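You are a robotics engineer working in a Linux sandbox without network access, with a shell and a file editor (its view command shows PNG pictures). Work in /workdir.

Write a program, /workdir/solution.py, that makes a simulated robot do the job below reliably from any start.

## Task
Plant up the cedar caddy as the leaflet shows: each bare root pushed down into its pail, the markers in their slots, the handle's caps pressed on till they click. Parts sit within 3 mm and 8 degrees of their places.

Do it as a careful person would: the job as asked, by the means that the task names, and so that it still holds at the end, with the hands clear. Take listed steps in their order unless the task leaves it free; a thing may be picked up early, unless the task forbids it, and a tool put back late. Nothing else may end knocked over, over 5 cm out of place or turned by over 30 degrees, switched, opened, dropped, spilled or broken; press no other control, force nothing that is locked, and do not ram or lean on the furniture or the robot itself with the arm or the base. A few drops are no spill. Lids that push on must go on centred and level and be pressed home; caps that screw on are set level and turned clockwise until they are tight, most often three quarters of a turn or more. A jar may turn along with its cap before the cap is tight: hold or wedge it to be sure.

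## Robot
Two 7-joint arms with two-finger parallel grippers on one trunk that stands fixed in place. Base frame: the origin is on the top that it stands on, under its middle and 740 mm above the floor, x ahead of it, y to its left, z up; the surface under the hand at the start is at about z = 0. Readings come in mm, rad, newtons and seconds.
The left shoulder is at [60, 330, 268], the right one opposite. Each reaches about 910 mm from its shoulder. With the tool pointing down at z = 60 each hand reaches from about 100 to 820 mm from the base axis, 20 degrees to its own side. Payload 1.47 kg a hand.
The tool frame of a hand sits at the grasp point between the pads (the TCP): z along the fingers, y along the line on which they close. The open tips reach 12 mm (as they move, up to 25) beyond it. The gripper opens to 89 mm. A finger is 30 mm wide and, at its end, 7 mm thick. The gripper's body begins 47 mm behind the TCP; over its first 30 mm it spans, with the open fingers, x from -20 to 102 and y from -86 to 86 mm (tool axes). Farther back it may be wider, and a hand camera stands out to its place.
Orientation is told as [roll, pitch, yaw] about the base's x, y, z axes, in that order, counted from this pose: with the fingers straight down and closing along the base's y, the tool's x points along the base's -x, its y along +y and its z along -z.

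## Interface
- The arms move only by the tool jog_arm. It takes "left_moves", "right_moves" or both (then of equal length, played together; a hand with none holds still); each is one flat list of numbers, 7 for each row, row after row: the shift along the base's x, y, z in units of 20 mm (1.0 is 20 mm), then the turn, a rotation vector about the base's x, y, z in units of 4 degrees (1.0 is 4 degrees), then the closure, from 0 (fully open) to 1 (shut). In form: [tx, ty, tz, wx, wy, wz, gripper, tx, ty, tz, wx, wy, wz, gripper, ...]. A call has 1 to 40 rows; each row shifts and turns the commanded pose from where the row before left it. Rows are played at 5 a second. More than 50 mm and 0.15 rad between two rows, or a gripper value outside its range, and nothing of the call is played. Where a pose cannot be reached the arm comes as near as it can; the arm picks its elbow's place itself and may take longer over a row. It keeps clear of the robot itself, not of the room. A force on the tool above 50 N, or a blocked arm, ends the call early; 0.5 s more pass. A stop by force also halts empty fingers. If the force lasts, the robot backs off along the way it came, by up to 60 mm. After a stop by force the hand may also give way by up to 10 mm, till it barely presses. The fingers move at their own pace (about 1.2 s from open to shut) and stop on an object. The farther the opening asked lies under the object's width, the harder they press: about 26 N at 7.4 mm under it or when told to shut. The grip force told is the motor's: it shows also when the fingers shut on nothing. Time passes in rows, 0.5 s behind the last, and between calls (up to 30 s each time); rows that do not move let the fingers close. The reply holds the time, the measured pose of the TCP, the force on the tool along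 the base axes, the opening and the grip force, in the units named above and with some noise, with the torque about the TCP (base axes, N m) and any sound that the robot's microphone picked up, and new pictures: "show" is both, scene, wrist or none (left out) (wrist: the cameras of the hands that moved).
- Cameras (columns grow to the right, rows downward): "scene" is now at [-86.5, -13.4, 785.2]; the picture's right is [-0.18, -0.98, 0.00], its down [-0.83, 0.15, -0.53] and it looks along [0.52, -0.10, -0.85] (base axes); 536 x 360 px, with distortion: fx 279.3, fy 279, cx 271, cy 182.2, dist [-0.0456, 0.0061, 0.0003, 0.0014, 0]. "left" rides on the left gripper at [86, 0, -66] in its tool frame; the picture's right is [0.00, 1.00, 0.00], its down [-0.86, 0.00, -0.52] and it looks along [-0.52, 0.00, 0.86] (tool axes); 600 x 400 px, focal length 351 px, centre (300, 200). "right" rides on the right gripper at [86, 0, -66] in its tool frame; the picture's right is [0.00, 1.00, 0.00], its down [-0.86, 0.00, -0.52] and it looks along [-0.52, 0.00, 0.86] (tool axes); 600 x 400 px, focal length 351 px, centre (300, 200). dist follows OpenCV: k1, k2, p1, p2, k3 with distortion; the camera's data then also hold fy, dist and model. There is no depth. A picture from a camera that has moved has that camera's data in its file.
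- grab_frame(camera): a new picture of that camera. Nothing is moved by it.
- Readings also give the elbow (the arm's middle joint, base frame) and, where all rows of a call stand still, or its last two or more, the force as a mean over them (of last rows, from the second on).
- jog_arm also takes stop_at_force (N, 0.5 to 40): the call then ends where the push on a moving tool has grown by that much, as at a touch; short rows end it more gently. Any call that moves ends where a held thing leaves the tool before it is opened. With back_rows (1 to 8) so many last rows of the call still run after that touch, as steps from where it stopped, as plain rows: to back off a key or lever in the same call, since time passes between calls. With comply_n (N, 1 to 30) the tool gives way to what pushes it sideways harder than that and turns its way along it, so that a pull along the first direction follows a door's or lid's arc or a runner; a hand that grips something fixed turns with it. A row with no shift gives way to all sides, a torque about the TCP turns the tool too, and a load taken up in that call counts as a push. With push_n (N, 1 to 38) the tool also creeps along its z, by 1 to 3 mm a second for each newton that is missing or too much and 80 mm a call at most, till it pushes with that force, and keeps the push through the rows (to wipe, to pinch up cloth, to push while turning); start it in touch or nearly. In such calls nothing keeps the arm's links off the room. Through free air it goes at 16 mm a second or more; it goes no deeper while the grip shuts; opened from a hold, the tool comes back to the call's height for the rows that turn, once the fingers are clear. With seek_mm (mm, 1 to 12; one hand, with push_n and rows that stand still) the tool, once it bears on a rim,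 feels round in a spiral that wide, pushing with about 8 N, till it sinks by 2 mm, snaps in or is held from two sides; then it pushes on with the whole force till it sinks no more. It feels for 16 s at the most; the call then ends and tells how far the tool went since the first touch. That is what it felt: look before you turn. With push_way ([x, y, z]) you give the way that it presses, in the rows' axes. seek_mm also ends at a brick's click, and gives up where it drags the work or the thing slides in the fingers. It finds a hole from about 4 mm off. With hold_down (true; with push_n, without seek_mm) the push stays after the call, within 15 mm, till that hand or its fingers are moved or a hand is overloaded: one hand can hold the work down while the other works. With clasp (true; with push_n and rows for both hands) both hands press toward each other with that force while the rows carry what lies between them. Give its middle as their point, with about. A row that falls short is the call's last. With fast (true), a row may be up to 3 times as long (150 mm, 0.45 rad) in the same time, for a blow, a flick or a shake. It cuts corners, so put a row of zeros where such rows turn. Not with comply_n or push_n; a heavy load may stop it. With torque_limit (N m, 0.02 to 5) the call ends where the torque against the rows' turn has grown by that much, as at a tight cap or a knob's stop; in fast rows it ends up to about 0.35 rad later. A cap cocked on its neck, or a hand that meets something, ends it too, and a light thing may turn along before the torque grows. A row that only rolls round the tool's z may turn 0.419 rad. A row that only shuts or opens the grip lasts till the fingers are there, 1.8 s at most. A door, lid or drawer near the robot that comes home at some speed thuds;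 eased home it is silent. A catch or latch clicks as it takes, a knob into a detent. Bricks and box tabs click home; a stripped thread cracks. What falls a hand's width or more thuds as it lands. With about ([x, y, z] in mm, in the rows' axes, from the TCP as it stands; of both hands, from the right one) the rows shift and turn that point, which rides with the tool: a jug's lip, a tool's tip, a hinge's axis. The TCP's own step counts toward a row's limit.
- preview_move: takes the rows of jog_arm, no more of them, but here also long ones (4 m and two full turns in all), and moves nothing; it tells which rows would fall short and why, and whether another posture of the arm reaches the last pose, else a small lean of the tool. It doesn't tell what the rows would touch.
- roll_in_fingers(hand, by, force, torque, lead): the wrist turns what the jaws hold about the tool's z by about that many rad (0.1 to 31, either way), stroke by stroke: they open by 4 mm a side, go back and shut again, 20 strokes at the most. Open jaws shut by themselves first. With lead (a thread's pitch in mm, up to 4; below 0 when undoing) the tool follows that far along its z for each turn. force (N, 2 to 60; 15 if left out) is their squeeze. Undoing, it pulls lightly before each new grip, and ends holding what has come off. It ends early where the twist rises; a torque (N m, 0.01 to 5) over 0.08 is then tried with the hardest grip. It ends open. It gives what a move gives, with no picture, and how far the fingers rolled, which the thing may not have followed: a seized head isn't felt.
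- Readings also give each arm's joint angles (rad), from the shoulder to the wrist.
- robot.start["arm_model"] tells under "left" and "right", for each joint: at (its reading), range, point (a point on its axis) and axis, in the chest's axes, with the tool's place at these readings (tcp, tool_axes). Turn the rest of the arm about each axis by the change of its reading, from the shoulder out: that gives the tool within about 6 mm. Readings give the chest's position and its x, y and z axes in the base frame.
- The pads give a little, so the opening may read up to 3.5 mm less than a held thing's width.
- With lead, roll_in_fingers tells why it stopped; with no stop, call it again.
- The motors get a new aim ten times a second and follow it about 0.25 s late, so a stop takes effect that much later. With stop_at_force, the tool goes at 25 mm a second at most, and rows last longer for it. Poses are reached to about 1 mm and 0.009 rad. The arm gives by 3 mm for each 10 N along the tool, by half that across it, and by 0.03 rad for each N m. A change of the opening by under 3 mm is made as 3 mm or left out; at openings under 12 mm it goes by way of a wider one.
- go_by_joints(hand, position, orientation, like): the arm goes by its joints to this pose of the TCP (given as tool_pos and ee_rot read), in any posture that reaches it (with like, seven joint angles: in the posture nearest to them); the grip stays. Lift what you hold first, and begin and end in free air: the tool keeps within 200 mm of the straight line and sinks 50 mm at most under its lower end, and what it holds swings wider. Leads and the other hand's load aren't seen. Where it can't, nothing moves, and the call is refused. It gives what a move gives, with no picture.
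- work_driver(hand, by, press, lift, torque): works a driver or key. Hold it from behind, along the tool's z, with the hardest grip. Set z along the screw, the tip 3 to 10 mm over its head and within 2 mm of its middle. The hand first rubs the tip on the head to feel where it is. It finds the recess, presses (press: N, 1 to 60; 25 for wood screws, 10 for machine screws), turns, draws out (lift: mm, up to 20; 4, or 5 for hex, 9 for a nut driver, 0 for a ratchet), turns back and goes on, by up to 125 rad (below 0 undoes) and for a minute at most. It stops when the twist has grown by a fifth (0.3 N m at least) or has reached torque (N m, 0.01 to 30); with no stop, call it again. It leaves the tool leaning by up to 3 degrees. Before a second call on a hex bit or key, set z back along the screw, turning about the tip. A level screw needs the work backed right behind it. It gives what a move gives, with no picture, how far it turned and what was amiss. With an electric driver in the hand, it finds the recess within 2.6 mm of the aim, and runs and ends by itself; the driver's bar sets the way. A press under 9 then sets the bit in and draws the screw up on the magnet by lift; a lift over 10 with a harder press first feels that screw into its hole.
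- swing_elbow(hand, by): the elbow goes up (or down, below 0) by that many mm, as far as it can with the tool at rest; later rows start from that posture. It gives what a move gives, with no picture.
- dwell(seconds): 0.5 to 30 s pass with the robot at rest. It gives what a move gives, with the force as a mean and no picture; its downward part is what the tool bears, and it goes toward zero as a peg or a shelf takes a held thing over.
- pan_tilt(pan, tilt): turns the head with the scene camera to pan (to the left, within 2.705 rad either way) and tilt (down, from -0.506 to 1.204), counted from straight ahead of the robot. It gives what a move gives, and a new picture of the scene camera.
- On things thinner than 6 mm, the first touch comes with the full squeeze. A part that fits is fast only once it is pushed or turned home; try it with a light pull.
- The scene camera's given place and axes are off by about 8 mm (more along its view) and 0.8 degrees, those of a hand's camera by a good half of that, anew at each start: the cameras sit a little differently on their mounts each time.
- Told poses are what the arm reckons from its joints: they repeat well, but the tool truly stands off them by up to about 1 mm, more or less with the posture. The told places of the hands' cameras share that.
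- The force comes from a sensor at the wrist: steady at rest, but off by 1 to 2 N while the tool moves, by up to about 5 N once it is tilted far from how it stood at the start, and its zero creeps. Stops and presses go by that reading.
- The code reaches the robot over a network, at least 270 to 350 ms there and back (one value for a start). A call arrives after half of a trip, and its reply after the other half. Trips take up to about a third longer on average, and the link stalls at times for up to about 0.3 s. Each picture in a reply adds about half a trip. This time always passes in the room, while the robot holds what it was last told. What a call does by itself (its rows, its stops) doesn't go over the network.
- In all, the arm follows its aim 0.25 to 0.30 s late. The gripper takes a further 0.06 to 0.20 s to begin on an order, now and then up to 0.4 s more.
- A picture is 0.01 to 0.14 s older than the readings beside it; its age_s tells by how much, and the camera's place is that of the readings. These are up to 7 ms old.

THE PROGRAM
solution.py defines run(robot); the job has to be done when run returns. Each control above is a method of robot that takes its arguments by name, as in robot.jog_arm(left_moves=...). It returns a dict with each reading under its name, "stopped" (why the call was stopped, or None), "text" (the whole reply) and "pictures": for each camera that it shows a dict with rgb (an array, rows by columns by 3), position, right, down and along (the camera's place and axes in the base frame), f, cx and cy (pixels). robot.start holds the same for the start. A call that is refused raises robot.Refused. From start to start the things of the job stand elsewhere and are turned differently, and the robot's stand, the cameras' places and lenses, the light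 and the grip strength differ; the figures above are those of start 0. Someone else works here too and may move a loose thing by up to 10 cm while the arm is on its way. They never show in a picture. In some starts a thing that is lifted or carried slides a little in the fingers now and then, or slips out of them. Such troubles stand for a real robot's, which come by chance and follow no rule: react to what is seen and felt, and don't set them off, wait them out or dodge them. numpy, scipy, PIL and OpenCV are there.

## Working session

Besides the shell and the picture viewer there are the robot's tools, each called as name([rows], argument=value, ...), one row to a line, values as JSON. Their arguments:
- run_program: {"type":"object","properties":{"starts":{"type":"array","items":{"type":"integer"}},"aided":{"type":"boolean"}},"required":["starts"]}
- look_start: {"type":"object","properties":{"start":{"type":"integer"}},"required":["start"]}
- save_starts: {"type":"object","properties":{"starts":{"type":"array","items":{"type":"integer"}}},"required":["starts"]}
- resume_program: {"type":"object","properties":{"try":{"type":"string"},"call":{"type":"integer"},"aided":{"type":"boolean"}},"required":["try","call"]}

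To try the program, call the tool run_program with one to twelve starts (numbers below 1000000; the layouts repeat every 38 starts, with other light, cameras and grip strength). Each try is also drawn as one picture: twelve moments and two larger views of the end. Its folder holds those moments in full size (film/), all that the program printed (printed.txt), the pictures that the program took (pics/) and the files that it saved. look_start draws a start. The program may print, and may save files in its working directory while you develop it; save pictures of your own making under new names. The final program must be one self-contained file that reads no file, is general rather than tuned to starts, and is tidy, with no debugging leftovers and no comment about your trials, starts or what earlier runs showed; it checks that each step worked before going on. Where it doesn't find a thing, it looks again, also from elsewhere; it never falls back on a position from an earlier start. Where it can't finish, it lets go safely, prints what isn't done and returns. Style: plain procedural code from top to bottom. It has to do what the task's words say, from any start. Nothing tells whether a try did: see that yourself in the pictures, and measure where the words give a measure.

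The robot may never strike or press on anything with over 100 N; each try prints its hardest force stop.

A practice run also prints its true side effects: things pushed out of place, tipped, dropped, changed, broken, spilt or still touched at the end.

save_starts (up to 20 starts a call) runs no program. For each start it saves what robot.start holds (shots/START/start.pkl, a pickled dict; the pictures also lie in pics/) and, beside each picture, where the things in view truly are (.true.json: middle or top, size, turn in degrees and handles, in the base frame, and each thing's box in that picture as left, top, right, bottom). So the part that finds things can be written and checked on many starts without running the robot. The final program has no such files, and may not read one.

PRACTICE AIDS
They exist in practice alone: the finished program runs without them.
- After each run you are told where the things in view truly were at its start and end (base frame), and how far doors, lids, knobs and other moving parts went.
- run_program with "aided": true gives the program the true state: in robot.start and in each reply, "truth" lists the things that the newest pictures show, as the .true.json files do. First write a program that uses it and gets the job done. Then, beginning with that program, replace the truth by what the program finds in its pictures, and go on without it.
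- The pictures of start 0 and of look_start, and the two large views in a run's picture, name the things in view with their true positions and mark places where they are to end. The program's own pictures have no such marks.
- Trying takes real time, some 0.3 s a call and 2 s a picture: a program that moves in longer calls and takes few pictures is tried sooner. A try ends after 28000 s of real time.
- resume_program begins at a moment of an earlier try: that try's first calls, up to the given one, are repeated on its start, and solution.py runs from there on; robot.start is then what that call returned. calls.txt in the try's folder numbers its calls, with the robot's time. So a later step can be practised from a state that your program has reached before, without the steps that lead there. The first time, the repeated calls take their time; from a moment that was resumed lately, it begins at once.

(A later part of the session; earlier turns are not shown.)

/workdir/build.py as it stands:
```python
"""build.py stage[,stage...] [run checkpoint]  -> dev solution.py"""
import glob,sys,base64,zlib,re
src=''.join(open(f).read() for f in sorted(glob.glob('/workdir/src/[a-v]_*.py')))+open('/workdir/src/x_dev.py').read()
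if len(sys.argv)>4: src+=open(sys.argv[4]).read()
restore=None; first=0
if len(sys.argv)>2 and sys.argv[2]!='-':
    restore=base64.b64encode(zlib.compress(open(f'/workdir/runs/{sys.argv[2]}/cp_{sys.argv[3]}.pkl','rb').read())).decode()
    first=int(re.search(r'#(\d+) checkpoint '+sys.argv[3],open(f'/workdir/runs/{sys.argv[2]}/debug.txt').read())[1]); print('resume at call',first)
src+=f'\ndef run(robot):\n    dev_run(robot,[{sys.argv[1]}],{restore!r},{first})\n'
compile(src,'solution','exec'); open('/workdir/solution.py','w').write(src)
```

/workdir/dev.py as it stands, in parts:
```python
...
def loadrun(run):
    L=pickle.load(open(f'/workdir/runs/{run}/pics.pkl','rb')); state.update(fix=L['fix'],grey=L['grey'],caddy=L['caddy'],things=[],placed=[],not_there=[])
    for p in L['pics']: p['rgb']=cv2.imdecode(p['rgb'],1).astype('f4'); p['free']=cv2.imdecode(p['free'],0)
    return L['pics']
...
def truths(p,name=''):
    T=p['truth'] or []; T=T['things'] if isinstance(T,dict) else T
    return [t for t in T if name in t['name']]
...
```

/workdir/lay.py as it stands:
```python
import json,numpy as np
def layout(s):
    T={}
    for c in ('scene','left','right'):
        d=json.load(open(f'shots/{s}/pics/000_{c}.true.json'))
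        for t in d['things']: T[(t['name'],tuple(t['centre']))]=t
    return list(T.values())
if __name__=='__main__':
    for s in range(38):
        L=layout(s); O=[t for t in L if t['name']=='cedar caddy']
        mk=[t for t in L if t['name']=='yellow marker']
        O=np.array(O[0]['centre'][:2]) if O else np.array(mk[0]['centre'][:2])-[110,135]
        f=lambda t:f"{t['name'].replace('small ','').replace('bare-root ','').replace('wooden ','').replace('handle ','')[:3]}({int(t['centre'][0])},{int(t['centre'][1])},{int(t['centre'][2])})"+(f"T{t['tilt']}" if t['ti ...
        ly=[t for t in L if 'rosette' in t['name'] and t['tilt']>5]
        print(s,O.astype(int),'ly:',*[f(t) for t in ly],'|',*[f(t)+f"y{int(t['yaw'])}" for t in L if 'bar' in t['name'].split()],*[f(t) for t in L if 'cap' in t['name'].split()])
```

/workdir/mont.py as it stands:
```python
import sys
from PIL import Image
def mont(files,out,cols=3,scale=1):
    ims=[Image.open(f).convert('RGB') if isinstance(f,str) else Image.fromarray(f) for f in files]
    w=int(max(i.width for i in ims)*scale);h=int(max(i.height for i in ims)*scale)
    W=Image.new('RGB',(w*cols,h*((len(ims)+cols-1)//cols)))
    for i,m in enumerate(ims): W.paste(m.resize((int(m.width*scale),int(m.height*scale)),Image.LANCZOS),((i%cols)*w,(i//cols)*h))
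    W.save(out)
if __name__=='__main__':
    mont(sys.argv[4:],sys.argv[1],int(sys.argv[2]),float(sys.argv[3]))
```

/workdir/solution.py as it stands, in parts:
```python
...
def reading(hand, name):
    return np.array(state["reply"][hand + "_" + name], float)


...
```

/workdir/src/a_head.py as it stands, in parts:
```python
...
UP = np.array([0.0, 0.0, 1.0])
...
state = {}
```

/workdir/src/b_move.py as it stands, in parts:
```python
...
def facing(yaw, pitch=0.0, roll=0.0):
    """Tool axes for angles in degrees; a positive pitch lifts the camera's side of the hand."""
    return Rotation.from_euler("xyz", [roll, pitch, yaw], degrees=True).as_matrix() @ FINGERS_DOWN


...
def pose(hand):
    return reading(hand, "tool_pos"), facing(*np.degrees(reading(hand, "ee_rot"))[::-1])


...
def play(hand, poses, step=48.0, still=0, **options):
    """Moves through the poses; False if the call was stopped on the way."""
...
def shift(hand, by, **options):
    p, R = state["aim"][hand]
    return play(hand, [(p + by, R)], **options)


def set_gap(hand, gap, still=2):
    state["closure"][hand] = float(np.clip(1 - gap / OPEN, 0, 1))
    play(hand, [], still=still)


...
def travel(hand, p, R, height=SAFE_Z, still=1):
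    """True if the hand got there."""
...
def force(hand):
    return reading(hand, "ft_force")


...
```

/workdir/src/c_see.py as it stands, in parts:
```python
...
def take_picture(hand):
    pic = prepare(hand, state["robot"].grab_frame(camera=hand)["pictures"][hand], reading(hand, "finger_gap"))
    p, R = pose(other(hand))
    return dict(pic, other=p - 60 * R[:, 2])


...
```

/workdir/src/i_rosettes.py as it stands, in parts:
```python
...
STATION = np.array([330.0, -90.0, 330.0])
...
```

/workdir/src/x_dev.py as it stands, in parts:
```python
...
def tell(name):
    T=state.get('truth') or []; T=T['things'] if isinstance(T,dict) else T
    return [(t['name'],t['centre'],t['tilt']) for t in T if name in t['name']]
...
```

resume_program(try="runs/021_start8", call=161, aided=true)

```text
start 8: the program ran to its end; ended at 372 s after 21 calls; force stops 0; side effects: pc plant0 is still touched; picture: runs/022_start8/film.png
truly, at the start (base frame, mm): small green pail middle [529.0, 73.0, 33.0], turned 15.0 degrees; green marker middle [475.0, 85.0, 40.0], turned -90.0 degrees; small yellow pail middle [300.0, 30.0, 33.0], turned -90.0 degrees; yellow marker middle [475.0, -55.0, 40.0], turned -90.0 degrees; small white pail middle [390.0, 30.0, 33.0], turned -90.0 degrees; white marker middle [475.0, 155.0, 40.0], turned -90.0 degrees; small blue pail middle [343.0, 225.0, 30.0], turned -142.0 degrees; blue marker middle [475.0, 15.0, 40.0], turned -90.0 degrees; handle bar middle [178.0, -43.0, 7.0], turned -86.0 degrees; bare-root pale rosette middle [418.0, -414.0, 38.0], turned -90.0 degrees; bare-root blue rosette middle [486.0, -461.0, 31.0], turned 159.0 degrees; bare-root red rosette middle [469.0, -557.0, 17.0], turned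 -42.0 degrees; wooden cap middle [92.0, -245.0, 11.0], turned -76.0 degrees; wooden cap middle [275.0, -240.0, 19.0], turned -149.0 degrees; caddy leaflet middle [636.0, -190.0, 134.0], turned -90.0 degrees; cedar caddy middle [365.0, -190.0, 84.0], turned -90.0 degrees
truly, at the end (base frame, mm): small green pail middle [375.0, -87.0, 41.0], turned 103.0 degrees; green marker middle [475.0, 85.0, 40.0], turned -90.0 degrees; small yellow pail middle [375.0, -157.0, 42.0], turned -79.0 degrees; yellow marker middle [475.0, -55.0, 40.0], turned -90.0 degrees; small white pail middle [376.0, -223.0, 41.0], turned 160.0 degrees; white marker middle [475.0, 155.0, 40.0], turned -90.0 degrees; small blue pail middle [376.0, -291.0, 41.0], turned 94.0 degrees; blue marker middle [475.0, 15.0, 40.0], turned -90.0 degrees; handle bar middle [178.0, -43.0, 7.0], turned -86.0 degrees; bare-root pale rosette middle [418.0, -414.0, 68.0], turned -93.0 degrees; bare-root blue rosette middle [486.0, -461.0, 31.0], turned 159.0 degrees; bare-root red rosette middle [469.0, -557.0, 17.0], turned -42.0 degrees; bare-root pink rosette middle [319.0, -583.0, 31.0], turned -135.0 degrees; wooden cap middle [92.0, -245.0, 11.0], turned -76.0 degrees; wooden cap middle [275.0, -240.0, 19.0], turned -149.0 degrees; planting board middle [365.0, -190.0, 18.0], turned -90.0 degrees
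[ 421.1 -412.9   69.5]
[('bare-root pale rosette', [418.0, -414.0, 38.0], 0)]
42 42.3 0.1 [-0.2 -0.3  0. ] None [('bare-root pale rosette', [418.0, -414.0, 38.0], 0)]
38.5 38.5 0.0 [-0.3 -0.4  0. ] None [('bare-root pale rosette', [418.0, -414.0, 38.0], 0)]
35 35.3 0.0 [-0.1 -0.3  0. ] None [('bare-root pale rosette', [418.0, -414.0, 38.0], 0)]
31.9 31.8 1.4 [-0.2 -0.3  0.6] None [('bare-root pale rosette', [418.0, -414.0, 38.0], 0)]
28.8 32.5 6.9 [-0.1 -0.4  0. ] stopped in row 4 (right hand): the held thing left the tool; the commanded pose is now the measured one [('bare-root pale rosette', [418.0, -414.0, 38.0], 0)]
0 29.7 3.6 [-0.2 -0.4 -0.4] None [('bare-root pale rosette', [418.0, -414.0, 44.0], 0)]
1 29.7 3.7 [-0.2 -0.5 -0.4] None [('bare-root pale rosette', [418.0, -414.0, 50.0], 0)]
2 29.7 3.8 [-0.2 -0.5 -0.4] None [('bare-root pale rosette', [418.0, -414.0, 56.0], 0)]
3 29.7 3.5 [-0.1 -0.2 -0.6] None [('bare-root pale rosette', [418.0, -414.0, 62.0], 0)]
4 29.7 3.7 [-0.3 -0.4 -0.5] None [('bare-root pale rosette', [418.0, -414.0, 68.0], 0)]
done ['exp'] 170 calls 11 pics 37 s
```

```bash
cd /workdir && cat > x1.py <<'E'

def exp():
    h='right'
    def rep(tag):
        r=state['reply']; print(tag,pose(h)[0][2],r['right_finger_gap'],r['right_finger_force'],force(h),(r['stopped'] or '')[:60],r.get('heard'))
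    for g in (35,31.9,28.8):
        set_gap(h,g,still=4); rep(g)
    for i in range(3):
        play(h,[],still=3); rep('wait')
    for i in range(6):
        shift(h,20*UP,step=10); rep(i)
    take_picture(h); print(tell('pale'))
    travel(h,STATION,facing(120),still=2); rep('station')
    take_picture(h); print(tell('pale'))
E
python build.py exp 021_start8 seat_pails x1.py
```

```text
resume at call 149
```

resume_program(try="runs/021_start8", call=161, aided=true)

```text
start 8: the program ran to its end; ended at 374 s after 15 calls; force stops 0; side effects: pc plant0 is still touched; picture: runs/023_start8/film.png
truly, at the start (base frame, mm): small green pail middle [529.0, 73.0, 33.0], turned 15.0 degrees; green marker middle [475.0, 85.0, 40.0], turned -90.0 degrees; small yellow pail middle [300.0, 30.0, 33.0], turned -90.0 degrees; yellow marker middle [475.0, -55.0, 40.0], turned -90.0 degrees; small white pail middle [390.0, 30.0, 33.0], turned -90.0 degrees; white marker middle [475.0, 155.0, 40.0], turned -90.0 degrees; small blue pail middle [343.0, 225.0, 30.0], turned -142.0 degrees; blue marker middle [475.0, 15.0, 40.0], turned -90.0 degrees; handle bar middle [178.0, -43.0, 7.0], turned -86.0 degrees; bare-root pale rosette middle [418.0, -414.0, 38.0], turned -90.0 degrees; bare-root blue rosette middle [486.0, -461.0, 31.0], turned 159.0 degrees; bare-root red rosette middle [469.0, -557.0, 17.0], turned -42.0 degrees; wooden cap middle [92.0, -245.0, 11.0], turned -76.0 degrees; wooden cap middle [275.0, -240.0, 19.0], turned -149.0 degrees; caddy leaflet middle [636.0, -190.0, 134.0], turned -90.0 degrees; cedar caddy middle [365.0, -190.0, 84.0], turned -90.0 degrees
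truly, at the end (base frame, mm): small green pail middle [375.0, -87.0, 41.0], turned 103.0 degrees; green marker middle [475.0, 85.0, 40.0], turned -90.0 degrees; small yellow pail middle [375.0, -157.0, 42.0], turned -79.0 degrees; yellow marker middle [475.0, -55.0, 40.0], turned -90.0 degrees; small white pail middle [376.0, -223.0, 41.0], turned 160.0 degrees; white marker middle [475.0, 155.0, 40.0], turned -90.0 degrees; small blue pail middle [376.0, -291.0, 41.0], turned 94.0 degrees; blue marker middle [475.0, 15.0, 40.0], turned -90.0 degrees; handle bar middle [178.0, -43.0, 7.0], turned -86.0 degrees; bare-root pale rosette middle [328.0, -89.0, 298.0], turned -134.0 degrees; bare-root blue rosette middle [486.0, -461.0, 31.0], turned 159.0 degrees; bare-root red rosette middle [469.0, -557.0, 17.0], turned -42.0 degrees; bare-root pink rosette middle [319.0, -583.0, 31.0], turned -135.0 degrees; wooden cap middle [92.0, -245.0, 11.0], turned -76.0 degrees; wooden cap middle [275.0, -240.0, 19.0], turned -149.0 degrees; cedar caddy middle [365.0, -190.0, 84.0], turned -90.0 degrees
35 69.7 35.3 0.0 [-0.1 -0.3  0. ]  None
31.9 69.8 31.8 0.8 [-0.3 -0.2  0.6]  None
28.8 69.7 34.3 1.2 [-0.2 -0.4  0. ] stopped in row 4 (right hand): the held thing left the tool; None
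wait 69.8 31.1 5.6 [-0.1 -0.2  0.3] stopped in row 3 (right hand): the held thing left the tool; None
wait 69.9 30.1 2.1 [-0.2 -0.3  0.1]  None
wait 69.9 30.1 2.2 [-0.2 -0.4 -0.1]  None
0 90.1 30.1 1.8 [-0.1 -0.4 -0.3]  None
1 109.8 30.1 1.9 [-0.1 -0.6 -0.4]  None
2 129.7 30.1 2.1 [-0.2 -0.4 -0.2]  None
3 149.9 30.1 1.7 [ 0.  -0.3 -0.8]  None
4 169.8 30.1 2.0 [-0.2 -0.3 -0.4]  None
5 190.7 30.1 1.5 [-0.1 -0.4 -0.5]  None
[('bare-root pale rosette', [418.0, -414.0, 159.0], 0)]
station 329.4 30.1 2.1 [-0.1 -0.4 -0.5]  None
[('bare-root pale rosette', [328.0, -89.0, 298.0], 0)]
done ['exp'] 164 calls 2 pics 41 s
```

```bash
cd /workdir
sed -n '/^def run/,$p' runs/014_start0/solution.py; echo; cat runs/014_start0/printed.txt | cut -c1-170 | tail -50; echo ======; sed -n '/^def run/,$p' runs/015_start0/solution.py; cut -c1-170 runs/015_start0/printed.txt | tail -40
```

```text
def run(robot):
    begin(robot); h='right'; state['closure'][h]=1.0
    A=V(59.74,0.4,27.22); B=V(-240.25,0,26.9)
    shift(h,UP*15,still=3); show(h)
    R=facing(-90)
    def ends():
        q,Q=pose(h); return q+Q@A,q+Q@B
    def loads():
        F=reading(h,'ft_force')-F0; T=reading(h,'ft_torque')-T0
        zb=(0.06*F[2]-T[0])/0.3; xb=(T[2]+0.06*F[0])/0.3
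        return V(F[0]-xb,F[1],F[2]-zb),V(xb,0,zb)
    def put(a,b,**k):
        Q=swing(R@(B-A),b-a)@R; return (a-Q@A,Q)
    for ea,eb in ((V(1.5,.8,0),2.0),(V(-2.2,0,0),-3.0)):
        a=V(375,60,161)+ea; b=V(375+eb,-240,167)
        state['aim'][h]=pose(h)
        print(settle(h,*put(a,b),A)); play(h,[],still=3); F0=reading(h,'ft_force'); T0=reading(h,'ft_torque')
        for i in range(24):
            fa,fb=loads(); print(i,*ends(),'fa',fa,'fb',fb)
            a=a+V(.3*fa[0],.3*fa[1],0); b=b+V(1.0*fb[0],0,0)
            if fa[2]<3 and a[2]>153: a[2]-=1
            if fb[2]<.8 and b[2]>153: b[2]-=1
            play(h,[put(a,b)],still=3)
            if max(e[2] for e in ends())<154.5: break
        tell(snap(h,'x'),'handle bar')
        shift(h,UP*15,step=5,still=3); show(h); tell(snap(h,'x'),'handle bar')

 49.9 right [376.2, 1.6, 199.9] [ -0.11  -1.49 -90.18] F [0.0, -0.1, -0.8] T [0.07, 0.0, 0.0] gap 22.0 26.5  
[-0.18 -0.01  0.15]
0 [376.58  60.91 160.85] [ 377.31 -239.02  166.87] fa [0. 0. 0.] fb [0. 0. 0.]
1 [376.48  60.81 159.85] [ 377.21 -239.12  165.87] fa [ 0.03  0.   -0.05] fb [-0.03  0.   -0.05]
2 [376.38  60.81 158.45] [ 377.11 -239.12  164.47] fa [ 0.03 -0.1   0.07] fb [-0.03  0.   -0.07]
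3 [376.26  61.17 157.57] [ 377.6  -238.77  162.99] fa [-0.58  0.3   0.87] fb [-0.02  0.   -0.07]
4 [376.26  61.2  157.33] [ 377.59 -238.75  162.45] fa [-0.85 -0.7   2.63] fb [-0.05  0.    0.07]
5 [376.16  61.15 157.45] [ 377.49 -238.8   161.97] fa [-0.69 -0.9   3.25] fb [-0.01  0.    0.15]
6 [376.16  61.15 157.35] [ 377.49 -238.8   161.87] fa [-0.69 -1.    3.25] fb [-0.01  0.    0.15]
7 [375.99  60.37 155.68] [ 376.43 -239.61  159.  ] fa [0.   0.2  0.01] fb [0.   0.   0.09]
8 [375.95  60.41 154.57] [ 376.09 -239.56  158.48] fa [ 0.01  0.1  -0.04] fb [-0.21  0.    0.24]
9 [376.01  60.25 153.35] [ 375.85 -239.7   157.87] fa [ 0.14 -0.1   0.15] fb [-0.34  0.    0.45]
10 [375.75  60.67 152.18] [ 375.89 -239.31  155.5 ] fa [-0.01  0.1   0.13] fb [-0.29  0.    0.07]
11 [375.75  60.67 152.18] [ 375.89 -239.31  155.5 ] fa [0.07 0.   0.16] fb [-0.27  0.    0.04]
12 [375.75  60.67 152.18] [ 375.89 -239.31  155.5 ] fa [ 0.07 -0.1   0.27] fb [-0.27  0.    0.03]
   TRUE handle bar [376.0, -89.0, 160.0] yaw -90.0 tilt 0
 84.2 right [375.2, 0.8, 195.4] [  0.17   0.   -89.9 ] F [0.0, -0.6, -0.7] T [0.14, 0.0, 0.0] gap 22.0 26.1  
   TRUE handle bar [376.0, -90.0, 175.0] yaw -90.0 tilt 0
[ 0.22 -0.06 -0.53]
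0 [372.58  60.06 161.73] [ 372.12 -239.86  168.35] fa [0. 0. 0.] fb [0. 0. 0.]
1 [373.08  60.26 159.03] [ 372.62 -239.66  165.65] fa [ 0.05 -0.1   0.11] fb [ 0.05  0.   -0.01]
2 [373.08  60.26 159.13] [ 372.62 -239.66  165.75] fa [-0.03 -0.1  -0.01] fb [ 0.03  0.   -0.09]
3 [373.01  60.27 158.47] [ 372.55 -239.67  163.89] fa [-0.11 -0.7   1.81] fb [ 0.01  0.   -0.01]
4 [372.91  60.08 158.41] [ 372.45 -239.88  162.63] fa [-0.11  0.4   3.67] fb [ 0.01  0.   -0.17]
5 [372.91  59.98 158.41] [ 372.45 -239.98  162.63] fa [-0.03  0.2   3.73] fb [ 0.03  0.   -0.23]
6 [372.91  59.98 158.31] [ 372.45 -239.98  162.53] fa [-0.07  0.3   3.75] fb [ 0.07  0.   -0.15]
7 [372.95  60.33 158.54] [ 373.09 -239.66  160.06] fa [-0.69 -1.    3.77] fb [-0.01  0.    0.03]
8 [372.95  60.43 158.54] [ 373.09 -239.56  160.06] fa [-0.5  -0.9   3.58] fb [0.   0.   0.02]
9 [372.95  60.39 158.56] [ 373.09 -239.6   159.48] fa [-0.33  0.4   3.77] fb [0.13 0.   0.03]
10 [373.18  60.33 158.5 ] [ 374.21 -239.65  156.72] fa [0.11 0.8  3.37] fb [ 0.19  0.   -0.07]
11 [373.18  60.23 158.5 ] [ 374.21 -239.75  156.72] fa [0.11 0.8  3.34] fb [ 0.19  0.   -0.04]
12 [373.18  60.23 158.5 ] [ 374.21 -239.75  156.72] fa [0.19 0.7  3.31] fb [ 0.21  0.   -0.01]
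13 [373.07  60.02 158.46] [ 374.41 -239.92  153.38] fa [-0.41 -0.6   3.71] fb [0.11 0.   0.09]
14 [373.07  60.12 158.46] [ 374.41 -239.82  153.38] fa [-0.13 -0.4   3.61] fb [0.13 0.   0.19]
15 [373.07  60.12 158.46] [ 374.41 -239.82  153.38] fa [-0.1  -0.4   3.51] fb [0.1  0.   0.09]
16 [373.07  60.22 158.36] [ 374.41 -239.72  153.28] fa [-0.18 -0.1   3.49] fb [0.08 0.   0.21]
17 [373.19  60.22 158.36] [ 373.93 -239.73  153.28] fa [-0.02 -0.3   3.35] fb [0.12 0.   0.05]
18 [373.19  60.22 158.36] [ 373.93 -239.73  153.28] fa [ 0.06 -0.2   3.59] fb [0.14 0.   0.11]
19 [372.97  59.72 158.36] [ 374.31 -240.22  153.28] fa [0.29 1.5  3.11] fb [ 0.11  0.   -0.01]
20 [372.97  59.62 158.36] [ 374.31 -240.32  153.28] fa [-0.18  0.2   3.51] fb [0.08 0.   0.09]
21 [372.97  59.62 158.36] [ 374.31 -240.32  153.28] fa [-0.18  0.2   3.51] fb [0.08 0.   0.09]
22 [373.07  59.62 158.36] [ 374.41 -240.32  153.28] fa [-0.1   0.    3.45] fb [ 0.1   0.   -0.05]
23 [373.07  59.62 158.36] [ 374.41 -240.32  153.28] fa [-0.1  0.2  3.4] fb [0.1 0.  0.1]
   TRUE handle bar [374.0, -90.0, 162.0] yaw -90.0 tilt 1
 135.3 right [372.6, -0.3, 198.1] [ -0.17   0.57 -89.73] F [0.0, -0.3, -0.8] T [0.11, 0.0, 0.0] gap 22.0 26.0  
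   TRUE handle bar [373.0, -90.0, 176.0] yaw -90.0 tilt 1
======
def run(robot):
    begin(robot); h='right'; state['closure'][h]=1.0
    shift(h,V(-.3,0,-22),step=3,still=2,stop_at_force=6); show(h)
    set_gap(h,40,4); show(h); shift(h,UP*50); tell(snap(h,'x'),'handle bar')
    for c,peg,R,e in ((V(207,-120,19),V(375.3,60.3,159),facing(-90),V(1.2,0,0)),(V(259,-438,19),V(375.3,-239.7,159),facing(-90),V(0,-1.0,0))):
        travel(h,c+UP*80,R); set_gap(h,45); snap(h,'cpre%d'%c[0]); print(settle(h,c+UP*17,R)); set_gap(h,0,6); show(h)
        shift(h,UP*60,still=1); snap(h,'cheld%d'%c[0])
        travel(h,peg+UP*60,R); print(settle(h,peg+UP*31+e,R))
        for i in range(22):
            shift(h,-UP*1.5,still=2); show(h,i)
            if reading(h,'ft_force')[2]>30: break
        tell(snap(h,'x'),'wooden cap')
        set_gap(h,40,4); shift(h,UP*50,still=1); tell(snap(h,'cdone%d'%c[0]),'wooden cap')
15 131.5 right [376.6, 61.5, 173.8] [  0.11   0.23 -90.07] F [-5.4, -4.5, 13.3] T [-0.02, 0.18, -0.02] gap 22.0 25.4  
16 133.0 right [376.4, 61.9, 171.9] [  0.11   0.23 -90.01] F [-5.8, -4.3, 14.2] T [-0.02, 0.17, -0.03] gap 22.0 25.0  
17 134.4 right [376.4, 62.1, 171.3] [  0.11   0.23 -90.01] F [-6.3, -4.6, 14.9] T [-0.1, 0.09, -0.02] gap 22.0 26.0  
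18 136.1 right [376.5, 62.3, 171.2] [  0.11   0.11 -90.01] F [-6.6, -5.7, 17.0] T [-0.12, 0.16, -0.01] gap 22.0 25.8  
19 137.7 right [376.5, 62.3, 171.1] [  0.17   0.23 -90.01] F [-7.3, -5.4, 19.5] T [-0.15, 0.14, -0.03] gap 22.0 25.2  
20 139.2 right [376.5, 62.5, 171.0] [  0.17   0.23 -90.01] F [-7.7, -6.1, 21.5] T [-0.17, 0.17, 0.01] gap 22.0 25.4  
21 140.7 right [376.5, 62.8, 170.8] [  0.17   0.23 -90.01] F [-8.1, -6.7, 22.9] T [-0.2, 0.19, 0.0] gap 22.0 25.5  
   TRUE wooden cap [259.0, -438.0, 19.0] yaw 99.0 tilt 0
   TRUE wooden cap [377.0, 62.0, 159.0] yaw -86.0 tilt 0
   TRUE wooden cap [259.0, -438.0, 19.0] yaw 99.0 tilt 0
   TRUE wooden cap [376.0, 61.0, 159.0] yaw -86.0 tilt 0
[ 0.  -0.3  0.6]
 159.0 right [259.3, -437.8, 35.5] [ -0.17   0.   -89.9 ] F [0.0, -0.2, 0.2] T [0.07, -0.01, 0.0] gap 21.7 25.7  
[-0.3 -0.1  1.2]
0 167.7 right [375.3, -240.5, 188.1] [ -0.11   0.   -90.01] F [0.0, 0.0, 0.1] T [0.0, 0.01, 0.01] gap 21.7 25.3  
1 169.2 right [375.3, -240.4, 186.1] [ -0.11   0.   -90.01] F [0.1, -0.3, -0.1] T [0.06, 0.02, 0.01] gap 21.7 25.8  
2 170.7 right [375.6, -240.3, 186.1] [  0.     0.06 -90.01] F [0.4, -0.2, 2.4] T [0.07, 0.0, 0.01] gap 21.7 26.4  
3 172.2 right [375.8, -240.2, 186.1] [  0.     0.06 -90.01] F [-0.9, -0.7, 4.9] T [0.07, 0.01, 0.01] gap 21.7 25.8  
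4 173.7 right [376.2, -240.4, 186.1] [  0.11   0.17 -90.01] F [-2.3, 0.3, 8.7] T [0.13, 0.03, 0.02] gap 21.7 26.2  
5 175.2 right [376.5, -240.2, 186.0] [  0.23   0.11 -90.13] F [-1.8, -2.0, 10.5] T [0.03, 0.03, 0.01] gap 21.7 25.8  
6 176.6 right [377.4, -240.8, 184.7] [  0.29   0.17 -90.01] F [-1.4, -1.9, 11.6] T [0.07, -0.01, 0.01] gap 21.7 26.3  
7 178.1 right [376.8, -238.9, 179.5] [  0.29   0.29 -90.01] F [2.9, 3.3, 2.9] T [0.12, -0.08, 0.01] gap 21.7 26.4  
8 179.6 right [376.5, -238.8, 178.2] [  0.29   0.29 -89.9 ] F [2.9, 4.5, 2.8] T [0.14, -0.06, 0.01] gap 21.7 26.0  
9 181.0 right [377.0, -238.8, 176.8] [  0.29   0.29 -89.9 ] F [3.2, 4.2, 3.2] T [0.08, -0.05, 0.01] gap 21.7 26.0  
10 182.5 right [377.2, -239.0, 176.0] [  0.29   0.17 -89.9 ] F [1.9, 3.8, 4.3] T [0.04, -0.02, 0.02] gap 21.7 25.9  
11 184.0 right [377.3, -238.6, 174.9] [  0.17   0.11 -89.9 ] F [1.2, 4.0, 5.4] T [0.0, 0.0, 0.02] gap 21.7 25.8  
12 185.4 right [377.1, -238.7, 173.8] [  0.17   0.17 -89.9 ] F [0.6, 3.5, 7.0] T [-0.01, 0.02, 0.01] gap 21.7 26.3  
13 186.9 right [377.2, -238.7, 173.4] [  0.29   0.17 -89.9 ] F [-0.7, 3.0, 9.2] T [0.0, 0.03, 0.01] gap 21.7 25.6  
14 188.3 right [377.3, -238.6, 172.5] [  0.17   0.17 -90.01] F [-1.9, 2.6, 11.9] T [0.02, 0.11, -0.02] gap 21.7 25.4 snap 
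15 189.8 right [377.2, -238.7, 172.4] [  0.29   0.17 -90.01] F [-0.6, 1.6, 13.0] T [0.01, 0.08, -0.02] gap 21.7 25.3  
16 191.3 right [377.5, -238.8, 171.6] [  0.17   0.17 -90.01] F [-3.2, 2.1, 14.5] T [0.03, 0.1, -0.03] gap 21.7 25.6  
17 192.8 right [377.4, -238.8, 171.4] [  0.4    0.23 -90.01] F [-2.8, 0.7, 17.4] T [-0.01, 0.1, -0.03] gap 21.7 25.8  
18 194.3 right [377.5, -238.8, 171.3] [  0.4    0.23 -90.01] F [-4.2, 0.3, 19.9] T [-0.03, 0.1, -0.03] gap 21.7 25.8  
19 195.9 right [377.6, -238.9, 171.2] [  0.4    0.23 -90.01] F [-6.5, -0.7, 24.4] T [-0.03, 0.12, -0.02] gap 21.7 25.8  
20 197.3 right [377.7, -238.9, 171.1] [  0.52   0.23 -90.01] F [-7.9, -1.1, 26.7] T [-0.06, 0.11, 0.0] gap 21.7 26.1  
21 198.8 right [377.9, -238.9, 170.9] [  0.52   0.23 -90.01] F [-9.1, -1.6, 29.0] T [-0.06, 0.11, 0.0] gap 21.7 25.7  
   TRUE wooden cap [378.0, -239.0, 159.0] yaw 103.0 tilt 0
   TRUE wooden cap [377.0, 61.0, 159.0] yaw -86.0 tilt 0
   TRUE wooden cap [377.0, -239.0, 159.0] yaw 103.0 tilt 0
   TRUE wooden cap [377.0, 61.0, 159.0] yaw -86.0 tilt 0
```

```bash
cd /workdir && python lay.py | cut -c1-210
```

```text
0 [365 -90] ly: red(512,-377,17)T69 | bar(250,-90,25)y-90 cap(259,-438,19) cap(207,-120,19)
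1 [365 -90] ly: red(316,-527,11)T72 | bar(170,-9,12)T6y-75 cap(247,-408,19) cap(277,-310,19)
2 [365 -90] ly: red(346,-489,13)T56 | bar(250,-90,25)y-90 cap(178,-46,12)T122 cap(158,-139,11)
3 [365 -90] ly: red(433,-473,17)T69 | bar(174,-243,7)y-89 cap(244,18,19) cap(219,-189,19)
4 [ 365 -190] ly: red(480,-426,17)T69 | bar(161,-128,7)y90
5 [365 -90] ly: red(502,-347,17)T69 | bar(179,45,13)T6y107 cap(248,-270,19) cap(246,-462,19)
6 [ 365 -140] ly: red(493,-383,17)T69 | bar(215,-96,19)T12y105 cap(210,-387,19)
7 [ 365 -140] ly: red(508,-475,17)T69 | bar(180,-389,12)T10y96 cap(274,-106,19) cap(214,-128,19)
8 [ 365 -190] ly: red(469,-557,17)T69 | bar(178,-43,7)y-86 cap(92,-245,11) cap(275,-240,19)
9 [365 -90] ly: | bar(250,-90,25)y-90 cap(203,-28,19) cap(162,-351,11)
10 [365 -90] ly: | bar(250,-90,25)y-90 cap(179,-131,11)T90
11 [365  10] ly: | bar(250,10,25)y-90 cap(123,-154,11) cap(95,-12,11)
12 [365 -90] ly: pin(486,-318,19)T69 | bar(181,-59,7)y87 cap(235,-468,19) cap(253,-328,19)
13 [ 365 -190] ly: red(493,-396,17)T69 | bar(250,-190,25)y-90 cap(212,-161,19)
14 [ 365 -190] ly: red(441,-603,12)T69 | bar(185,-3,13)T9y81 cap(186,-248,11)
15 [ 365 -190] ly: red(493,-488,17)T69 | bar(182,-113,7)y92 cap(251,-375,19)
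16 [365 -90] ly: red(320,-470,17)T69 | bar(208,-76,15)y82 cap(205,-334,19) cap(82,-181,11)
17 [365 -90] ly: | bar(177,-19,12)T6y103 cap(261,-223,19) cap(206,-298,19)
18 [ 365 -190] ly: red(424,-559,17)T69 | bar(230,-223,22)T4y111
19 [365 -90] ly: red(472,-525,9)T69 | bar(250,-90,25)y-90 cap(174,-133,11) cap(204,-206,19)
20 [ 365 -190] ly: red(525,-465,13)T56 | bar(250,-190,25)y-90 cap(206,-258,19)
21 [365 -90] ly: red(430,-538,9)T69 | bar(250,-90,25)y-90 cap(202,-159,19) cap(151,-281,11)
22 [365 -90] ly: red(452,-501,12)T81 | bar(169,2,11)T7y-99 cap(202,-384,19) cap(255,-437,19)
23 [ 365 -140] ly: red(527,-452,16)T82 | bar(175,-151,7)y-89 cap(278,-214,19) cap(276,-451,19)
24 [365 -90] ly: red(461,-460,17)T69 | bar(203,-129,18)T23y105 cap(245,-310,19) cap(206,-349,19)
25 [ 365 -190] ly: red(493,-529,17)T69 pin(554,-459,11)T69 | bar(250,-190,25)y-90 cap(124,-230,11)
26 [315 -90] ly: red(425,-360,17)T69 | bar(134,11,13)T9y98 cap(53,-141,11) cap(229,-73,19)
27 [365 -90] ly: red(438,-456,18)T67 | bar(250,-90,25)y-90 cap(175,-87,11) cap(171,-159,11)
28 [365 -90] ly: red(353,-522,12)T71 | bar(149,-114,12)T4y-114 cap(186,-385,14)T23 cap(278,-258,19)
29 [365 -90] ly: red(404,-485,14)T79 | bar(147,-146,19)T4y-22 cap(201,-378,19) cap(141,-367,11)
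30 [365 -90] ly: red(512,-446,17)T69 | bar(265,-2,25)y-91 cap(139,-220,11) cap(230,-439,19)
31 [365 -90] ly: red(420,-531,11)T73 | bar(250,-90,25)y-90 cap(268,-279,19) cap(209,-138,19)
32 [ 365 -190] ly: red(527,-478,13)T56 | bar(208,-227,19)T23y-77
33 [ 365 -190] ly: red(477,-519,17)T69 | bar(196,-62,15)T8y-74 cap(205,-302,19) cap(147,-365,11)
34 [ 365 -140] ly: | bar(157,-193,7)y-82
35 [365 -90] ly: blu(404,-448,17)T68 red(509,-229,17)T69 | bar(151,-120,7)y93 cap(217,-398,19)
36 [365 -90] ly: red(383,-489,13)T56 | bar(166,-140,11)T6y101 cap(276,-455,19) cap(217,-438,19)
37 [365 110] ly: red(501,-134,17)T69 | bar(261,1,24)T3y89 cap(67,84,11) cap(158,5,11)
```

```bash
cd /workdir && grep -n -B6 -A6 seek_mm runs/012_start0/solution.py | tail -42; grep -i -n -E "seek|felt|sank|went" runs/012_start0/printed.txt | cut -c1-420 | head -5; cat > t_x.py <<'E'
from dev import *
P=loadrun('020_start2')
for p in P: 
    t=truths(p,'white pail')
    if t and t[0]['tilt']>30: print(p['call'],p['hand'],p['at'],t[0]['centre'],t[0]['tilt'],t[0]['yaw'])
E
python t_x.py; grep -E "STOP|THUD|GIVE" runs/020_start2/debug.txt
```

```text
71-        move(h,g=0,still=5); show(h,'grip'); move(h,d=[0,0,12],step=6); show(h,'lift'); move(h,d=[0,0,45]); tell(snap(h,name+'1'),name+' marker'); show(h)
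72-        move(h,[475,y,250]); move(h,[325,s,250]); move(h,[325,s,130]); snap(h,name+'2'); land(h,[325+off[0],s+off[1],114.5],R); show(h,'above'); tell(snap(h,name+'3'),name+' marker')
73-        if mode==0:
74-            r=move(h,d=[0,0,-45],stop_at_force=6); show(h,'in'); tell(snap(h,name+'4'),name+' marker')
75-            r=move(h,still=8,push_n=15); show(h,'push')
76-        else:
77:            r=move(h,d=[0,0,-8],stop_at_force=3); show(h,'touch'); r=move(h,still=4,push_n=12,seek_mm=4); show(h,'seek')
78-        tell(snap(h,name+'5'),name+' marker')
79-        move(h,g=14,still=4); move(h,d=[0,0,50]); tell(snap(h,name+'6'),name+' marker'); move(h,[325,s,250])
80-    move(h,[250,-90,250],g=44); move(h,[250,-90,80]); land(h,[250,-90,45],R); move(h,g=0,still=6); show(h,'bar'); move(h,[250,-90,215]); tell(snap(h,'bar0'),'bar')
81-    move(h,[375,-90,215]); land(h,[375,-90,189],R); show(h,'above'); tell(snap(h,'bar1'),'bar')
82-    r=move(h,d=[0,0,-35],stop_at_force=5); show(h,'in'); tell(snap(h,'bar2'),'bar')
83:    r=move(h,still=4,push_n=12,seek_mm=4); show(h,'seek'); tell(snap(h,'bar3'),'bar'); move(h,g=44,still=4); move(h,[375,-90,250]); tell(snap(h,'bar4'),'bar')
84-    move(h,[207,-120,250]); move(h,[207,-120,80]); snap(h,'cap0'); land(h,[207,-120,37],R); move(h,g=0,still=6); show(h,'cap'); move(h,[207,-120,240]); tell(snap(h,'cap1'),'cap')
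85-    move(h,[375,60,240]); move(h,[375,60,205]); snap(h,'cap2'); land(h,[375,60,190],R); show(h,'above')
86-    for i in range(8):
87-        r=move(h,d=[0,0,-3],still=2); show(h,'down'); tell(robot.grab_frame(camera='scene'),'cap')
88-        if r['left_ft_force'][2]>6: break
89:    r=move(h,still=4,push_n=25,seek_mm=4); show(h,'seek'); tell(snap(h,'cap3'),'cap'); move(h,g=44,still=4); move(h,[375,60,230]); tell(snap(h,'cap4'),'cap')
22:seek 83.9 left [323.5, 13.2, 86.1] [-0.4   0.4  90.13] F [-0.7, 0.4, 11.2] gap 2.8 23.2 the left tool went since the first touch=[-1.6, 0.9, -0.3]
34:STOP stopped in row 5 (left hand): it sank and bears again, or is held from
35:seek 125.2 left [322.7, -124.1, 85.8] [-1.09  0.23 89.9 ] F [-0.4, 0.2, 0.6] gap 2.8 22.4 the left tool went since the first touch=[-2.7, -2.1, -26.1]
47:STOP stopped in row 5 (left hand): it sank and bears again, or is held from
48:seek 164.6 left [322.2, -191.1, 85.9] [-1.43  0.23 90.01] F [-0.2, 0.2, 0.8] gap 2.8 22.4 the left tool went since the first touch=[-1.8, 3.4, -26.1]
69 left [ 403.3 -193.4  297.3] [368.0, 154.0, 32.0] 83 -140.0
71 left [404.1 -54.9 297. ] [368.0, 154.0, 32.0] 83 -140.0
73 left [348.9 245.6 306. ] [368.0, 154.0, 32.0] 83 -140.0
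75 left [412.8 129.7 304.7] [368.0, 154.0, 32.0] 83 -140.0
77 left [312.6  13.6 305.3] [368.0, 154.0, 32.0] 83 -140.0
81 left [325.6  47.6 180.1] [368.0, 154.0, 32.0] 83 -140.0
86 left [326.1  47.6 204.3] [368.0, 154.0, 32.0] 83 -140.0
94 left [ 404.2 -126.3  298. ] [368.0, 154.0, 32.0] 83 -140.0
96 left [404.   13.8 297.5] [368.0, 154.0, 32.0] 83 -140.0
98 left [430.5 379.6 304.9] [368.0, 154.0, 32.0] 83 -140.0
100 left [529.9 263.9 304.8] [368.0, 154.0, 32.0] 83 -140.0
102 left [429.7 148.1 305. ] [368.0, 154.0, 32.0] 83 -140.0
106 left [472.1 253.5 196. ] [368.0, 154.0, 32.0] 83 -140.0
111 left [482.4 251.6 221.5] [368.0, 154.0, 32.0] 83 -140.0
121 left [ 404.5 -262.4  297. ] [368.0, 154.0, 32.0] 83 -140.0
123 left [ 403.3 -122.3  297.2] [368.0, 154.0, 32.0] 83 -140.0
125 left [335.2 442.6 305.2] [368.0, 154.0, 32.0] 83 -140.0
127 left [465.3 326.1 304.7] [368.0, 154.0, 32.0] 83 -140.0
129 left [333.7 210.4 304.8] [368.0, 154.0, 32.0] 83 -140.0
133 left [357.9 270.7 184.9] [368.0, 154.0, 32.0] 83 -140.0
138 left [355.8 263.7 210.5] [368.0, 154.0, 32.0] 83 -140.0
146 left [403.6 -57.6 297.8] [368.0, 154.0, 32.0] 83 -140.0
148 left [403.3  82.1 297.8] [368.0, 154.0, 32.0] 83 -140.0
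150 left [453.8 280.2 400.6] [368.0, 154.0, 32.0] 83 -140.0
152 left [484.5  80.6 399.4] [368.0, 154.0, 32.0] 83 -140.0
154 left [399.8 419.9 390.9] [368.0, 154.0, 32.0] 83 -140.0
156 left [331.   90.1 389.6] [368.0, 154.0, 32.0] 83 -140.0
159 right [ 452.6 -459.4  400.6] [368.0, 154.0, 32.0] 83 -140.0
161 right [ 484.2 -260.3  400.1] [368.0, 154.0, 32.0] 83 -140.0
163 right [ 399.6 -420.3  390.8] [368.0, 154.0, 32.0] 83 -140.0
165 right [329.5 -90.3 389.7] [368.0, 154.0, 32.0] 83 -140.0
168 left [272.7 596.6 304.4] [368.0, 154.0, 32.0] 83 -140.0
170 left [407.2 478.7 305.8] [368.0, 154.0, 32.0] 83 -140.0
172 left [362.9 364.3 304. ] [368.0, 154.0, 32.0] 83 -140.0
174 left [453.8 279.4 400.5] [368.0, 154.0, 32.0] 83 -140.0
176 left [483.9  80.6 399.8] [368.0, 154.0, 32.0] 83 -140.0
178 left [400.  419.5 390.3] [368.0, 154.0, 32.0] 83 -140.0
180 left [330.5  90.3 390.2] [368.0, 154.0, 32.0] 83 -140.0
183 right [ 453.2 -459.3  400.4] [368.0, 154.0, 32.0] 83 -140.0
185 right [ 483.2 -259.8  400. ] [368.0, 154.0, 32.0] 83 -140.0
187 right [ 399.5 -419.4  391.3] [368.0, 154.0, 32.0] 83 -140.0
189 right [329.6 -91.2 390.1] [368.0, 154.0, 32.0] 83 -140.0
192 left [357.6 616.2 304.6] [368.0, 154.0, 32.0] 83 -140.0
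194 left [457.  500.7 305.4] [368.0, 154.0, 32.0] 83 -140.0
196 left [357.8 385.  304.8] [368.0, 154.0, 32.0] 83 -140.0
198 left [454.1 279.3 400.5] [368.0, 154.0, 32.0] 83 -140.0
200 left [484.4  80.7 400.1] [368.0, 154.0, 32.0] 83 -140.0
202 left [399.4 421.  390.2] [368.0, 154.0, 32.0] 83 -140.0
204 left [330.8  89.3 389.9] [368.0, 154.0, 32.0] 83 -140.0
207 right [ 453.1 -460.4  401.5] [368.0, 154.0, 32.0] 83 -140.0
209 right [ 483.1 -260.   399.6] [368.0, 154.0, 32.0] 83 -140.0
211 right [ 399.5 -419.8  391.1] [368.0, 154.0, 32.0] 83 -140.0
213 right [330.1 -90.3 390.8] [368.0, 154.0, 32.0] 83 -140.0
216 left [403.6 610.5 305.9] [368.0, 154.0, 32.0] 83 -140.0
218 left [503.8 494.8 305. ] [368.0, 154.0, 32.0] 83 -140.0
220 left [404.1 379.3 304.7] [368.0, 154.0, 32.0] 83 -140.0
222 left [453.1 280.1 400.7] [368.0, 154.0, 32.0] 83 -140.0
224 left [484.8  80.3 400.2] [368.0, 154.0, 32.0] 83 -140.0
226 left [400.  419.9 389.6] [368.0, 154.0, 32.0] 83 -140.0
228 left [329.8  89.8 389.9] [368.0, 154.0, 32.0] 83 -140.0
231 right [ 453.1 -459.6  400.8] [368.0, 154.0, 32.0] 83 -140.0
233 right [ 484.1 -260.2  400.2] [368.0, 154.0, 32.0] 83 -140.0
235 right [ 399.2 -419.1  391. ] [368.0, 154.0, 32.0] 83 -140.0
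237 right [329.9 -90.5 389.9] [368.0, 154.0, 32.0] 83 -140.0
240 left [433.8 613.6 306.1] [368.0, 154.0, 32.0] 83 -140.0
242 left [534.8 498.4 304.4] [368.0, 154.0, 32.0] 83 -140.0
244 left [433.8 382.9 305.1] [368.0, 154.0, 32.0] 83 -140.0
246 left [453.6 280.  400.8] [368.0, 154.0, 32.0] 83 -140.0
248 left [483.9  80.4 400.5] [368.0, 154.0, 32.0] 83 -140.0
250 left [400.3 419.9 389.4] [368.0, 154.0, 32.0] 83 -140.0
252 left [329.5  90.4 390.1] [368.0, 154.0, 32.0] 83 -140.0
255 right [ 453.5 -460.   400.4] [368.0, 154.0, 32.0] 83 -140.0
257 right [ 483.7 -259.6  400.6] [368.0, 154.0, 32.0] 83 -140.0
259 right [ 399.3 -420.5  389.8] [368.0, 154.0, 32.0] 83 -140.0
261 right [329.7 -90.8 391. ] [368.0, 154.0, 32.0] 83 -140.0
264 left [235.1 604.6 305.9] [368.0, 154.0, 32.0] 83 -140.0
266 left [399.6 488.5 304.9] [368.0, 154.0, 32.0] 83 -140.0
268 left [361.3 372.7 304.3] [368.0, 154.0, 32.0] 83 -140.0
270 left [453.8 279.8 400.3] [368.0, 154.0, 32.0] 83 -140.0
272 left [483.9  80.6 399.9] [368.0, 154.0, 32.0] 83 -140.0
274 left [400.1 420.3 390.7] [368.0, 154.0, 32.0] 83 -140.0
276 left [330.1  89.9 389.4] [368.0, 154.0, 32.0] 83 -140.0
279 right [ 452.6 -460.4  400.8] [368.0, 154.0, 32.0] 83 -140.0
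281 right [ 483.8 -259.8  399.8] [368.0, 154.0, 32.0] 83 -140.0
283 right [ 399.9 -419.8  391.1] [368.0, 154.0, 32.0] 83 -140.0
285 right [329.5 -89.7 390. ] [368.0, 154.0, 32.0] 83 -140.0
288 left [298.2 592.3 304.3] [368.0, 154.0, 32.0] 83 -140.0
290 left [410.9 475.2 305.4] [368.0, 154.0, 32.0] 83 -140.0
292 left [363.9 360.1 305. ] [368.0, 154.0, 32.0] 83 -140.0
294 left [453.7 280.1 400.4] [368.0, 154.0, 32.0] 83 -140.0
296 left [483.4  80.4 400.1] [368.0, 154.0, 32.0] 83 -140.0
298 left [399.9 419.7 390.1] [368.0, 154.0, 32.0] 83 -140.0
300 left [331.1  90.4 390.4] [368.0, 154.0, 32.0] 83 -140.0
303 right [ 452.7 -460.3  401.8] [368.0, 154.0, 32.0] 83 -140.0
305 right [ 483.8 -259.9  399.9] [368.0, 154.0, 32.0] 83 -140.0
307 right [ 399.6 -420.   391.5] [368.0, 154.0, 32.0] 83 -140.0
309 right [329.7 -90.2 389.4] [368.0, 154.0, 32.0] 83 -140.0
312 left [282.6 621.1 305.7] [368.0, 154.0, 32.0] 83 -140.0
314 left [381.3 505.6 304.9] [368.0, 154.0, 32.0] 83 -140.0
316 left [357.  389.4 304.7] [368.0, 154.0, 32.0] 83 -140.0
318 left [454.9 279.1 400.4] [368.0, 154.0, 32.0] 83 -140.0
320 left [483.3  80.6 400.3] [368.0, 154.0, 32.0] 83 -140.0
322 left [400.  419.  390.1] [368.0, 154.0, 32.0] 83 -140.0
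324 left [330.7  91.5 390.4] [368.0, 154.0, 32.0] 83 -140.0
327 right [ 453.5 -460.2  401.6] [368.0, 154.0, 32.0] 83 -140.0
329 right [ 483.6 -260.3  400.2] [368.0, 154.0, 32.0] 83 -140.0
331 right [ 399.1 -419.5  390.8] [368.0, 154.0, 32.0] 83 -140.0
333 right [330.  -91.2 389.7] [368.0, 154.0, 32.0] 83 -140.0
336 left [255.4 608.8 304.8] [368.0, 154.0, 32.0] 83 -140.0
338 left [395.  493.4 305.7] [368.0, 154.0, 32.0] 83 -140.0
340 left [360.1 377.4 304.5] [368.0, 154.0, 32.0] 83 -140.0
#65 STOP stopped in row 7 (left hand): the held thing left the tool; the commanded pose is now the 
#65 THUD
GIVEUP the pails could not all be seated
```

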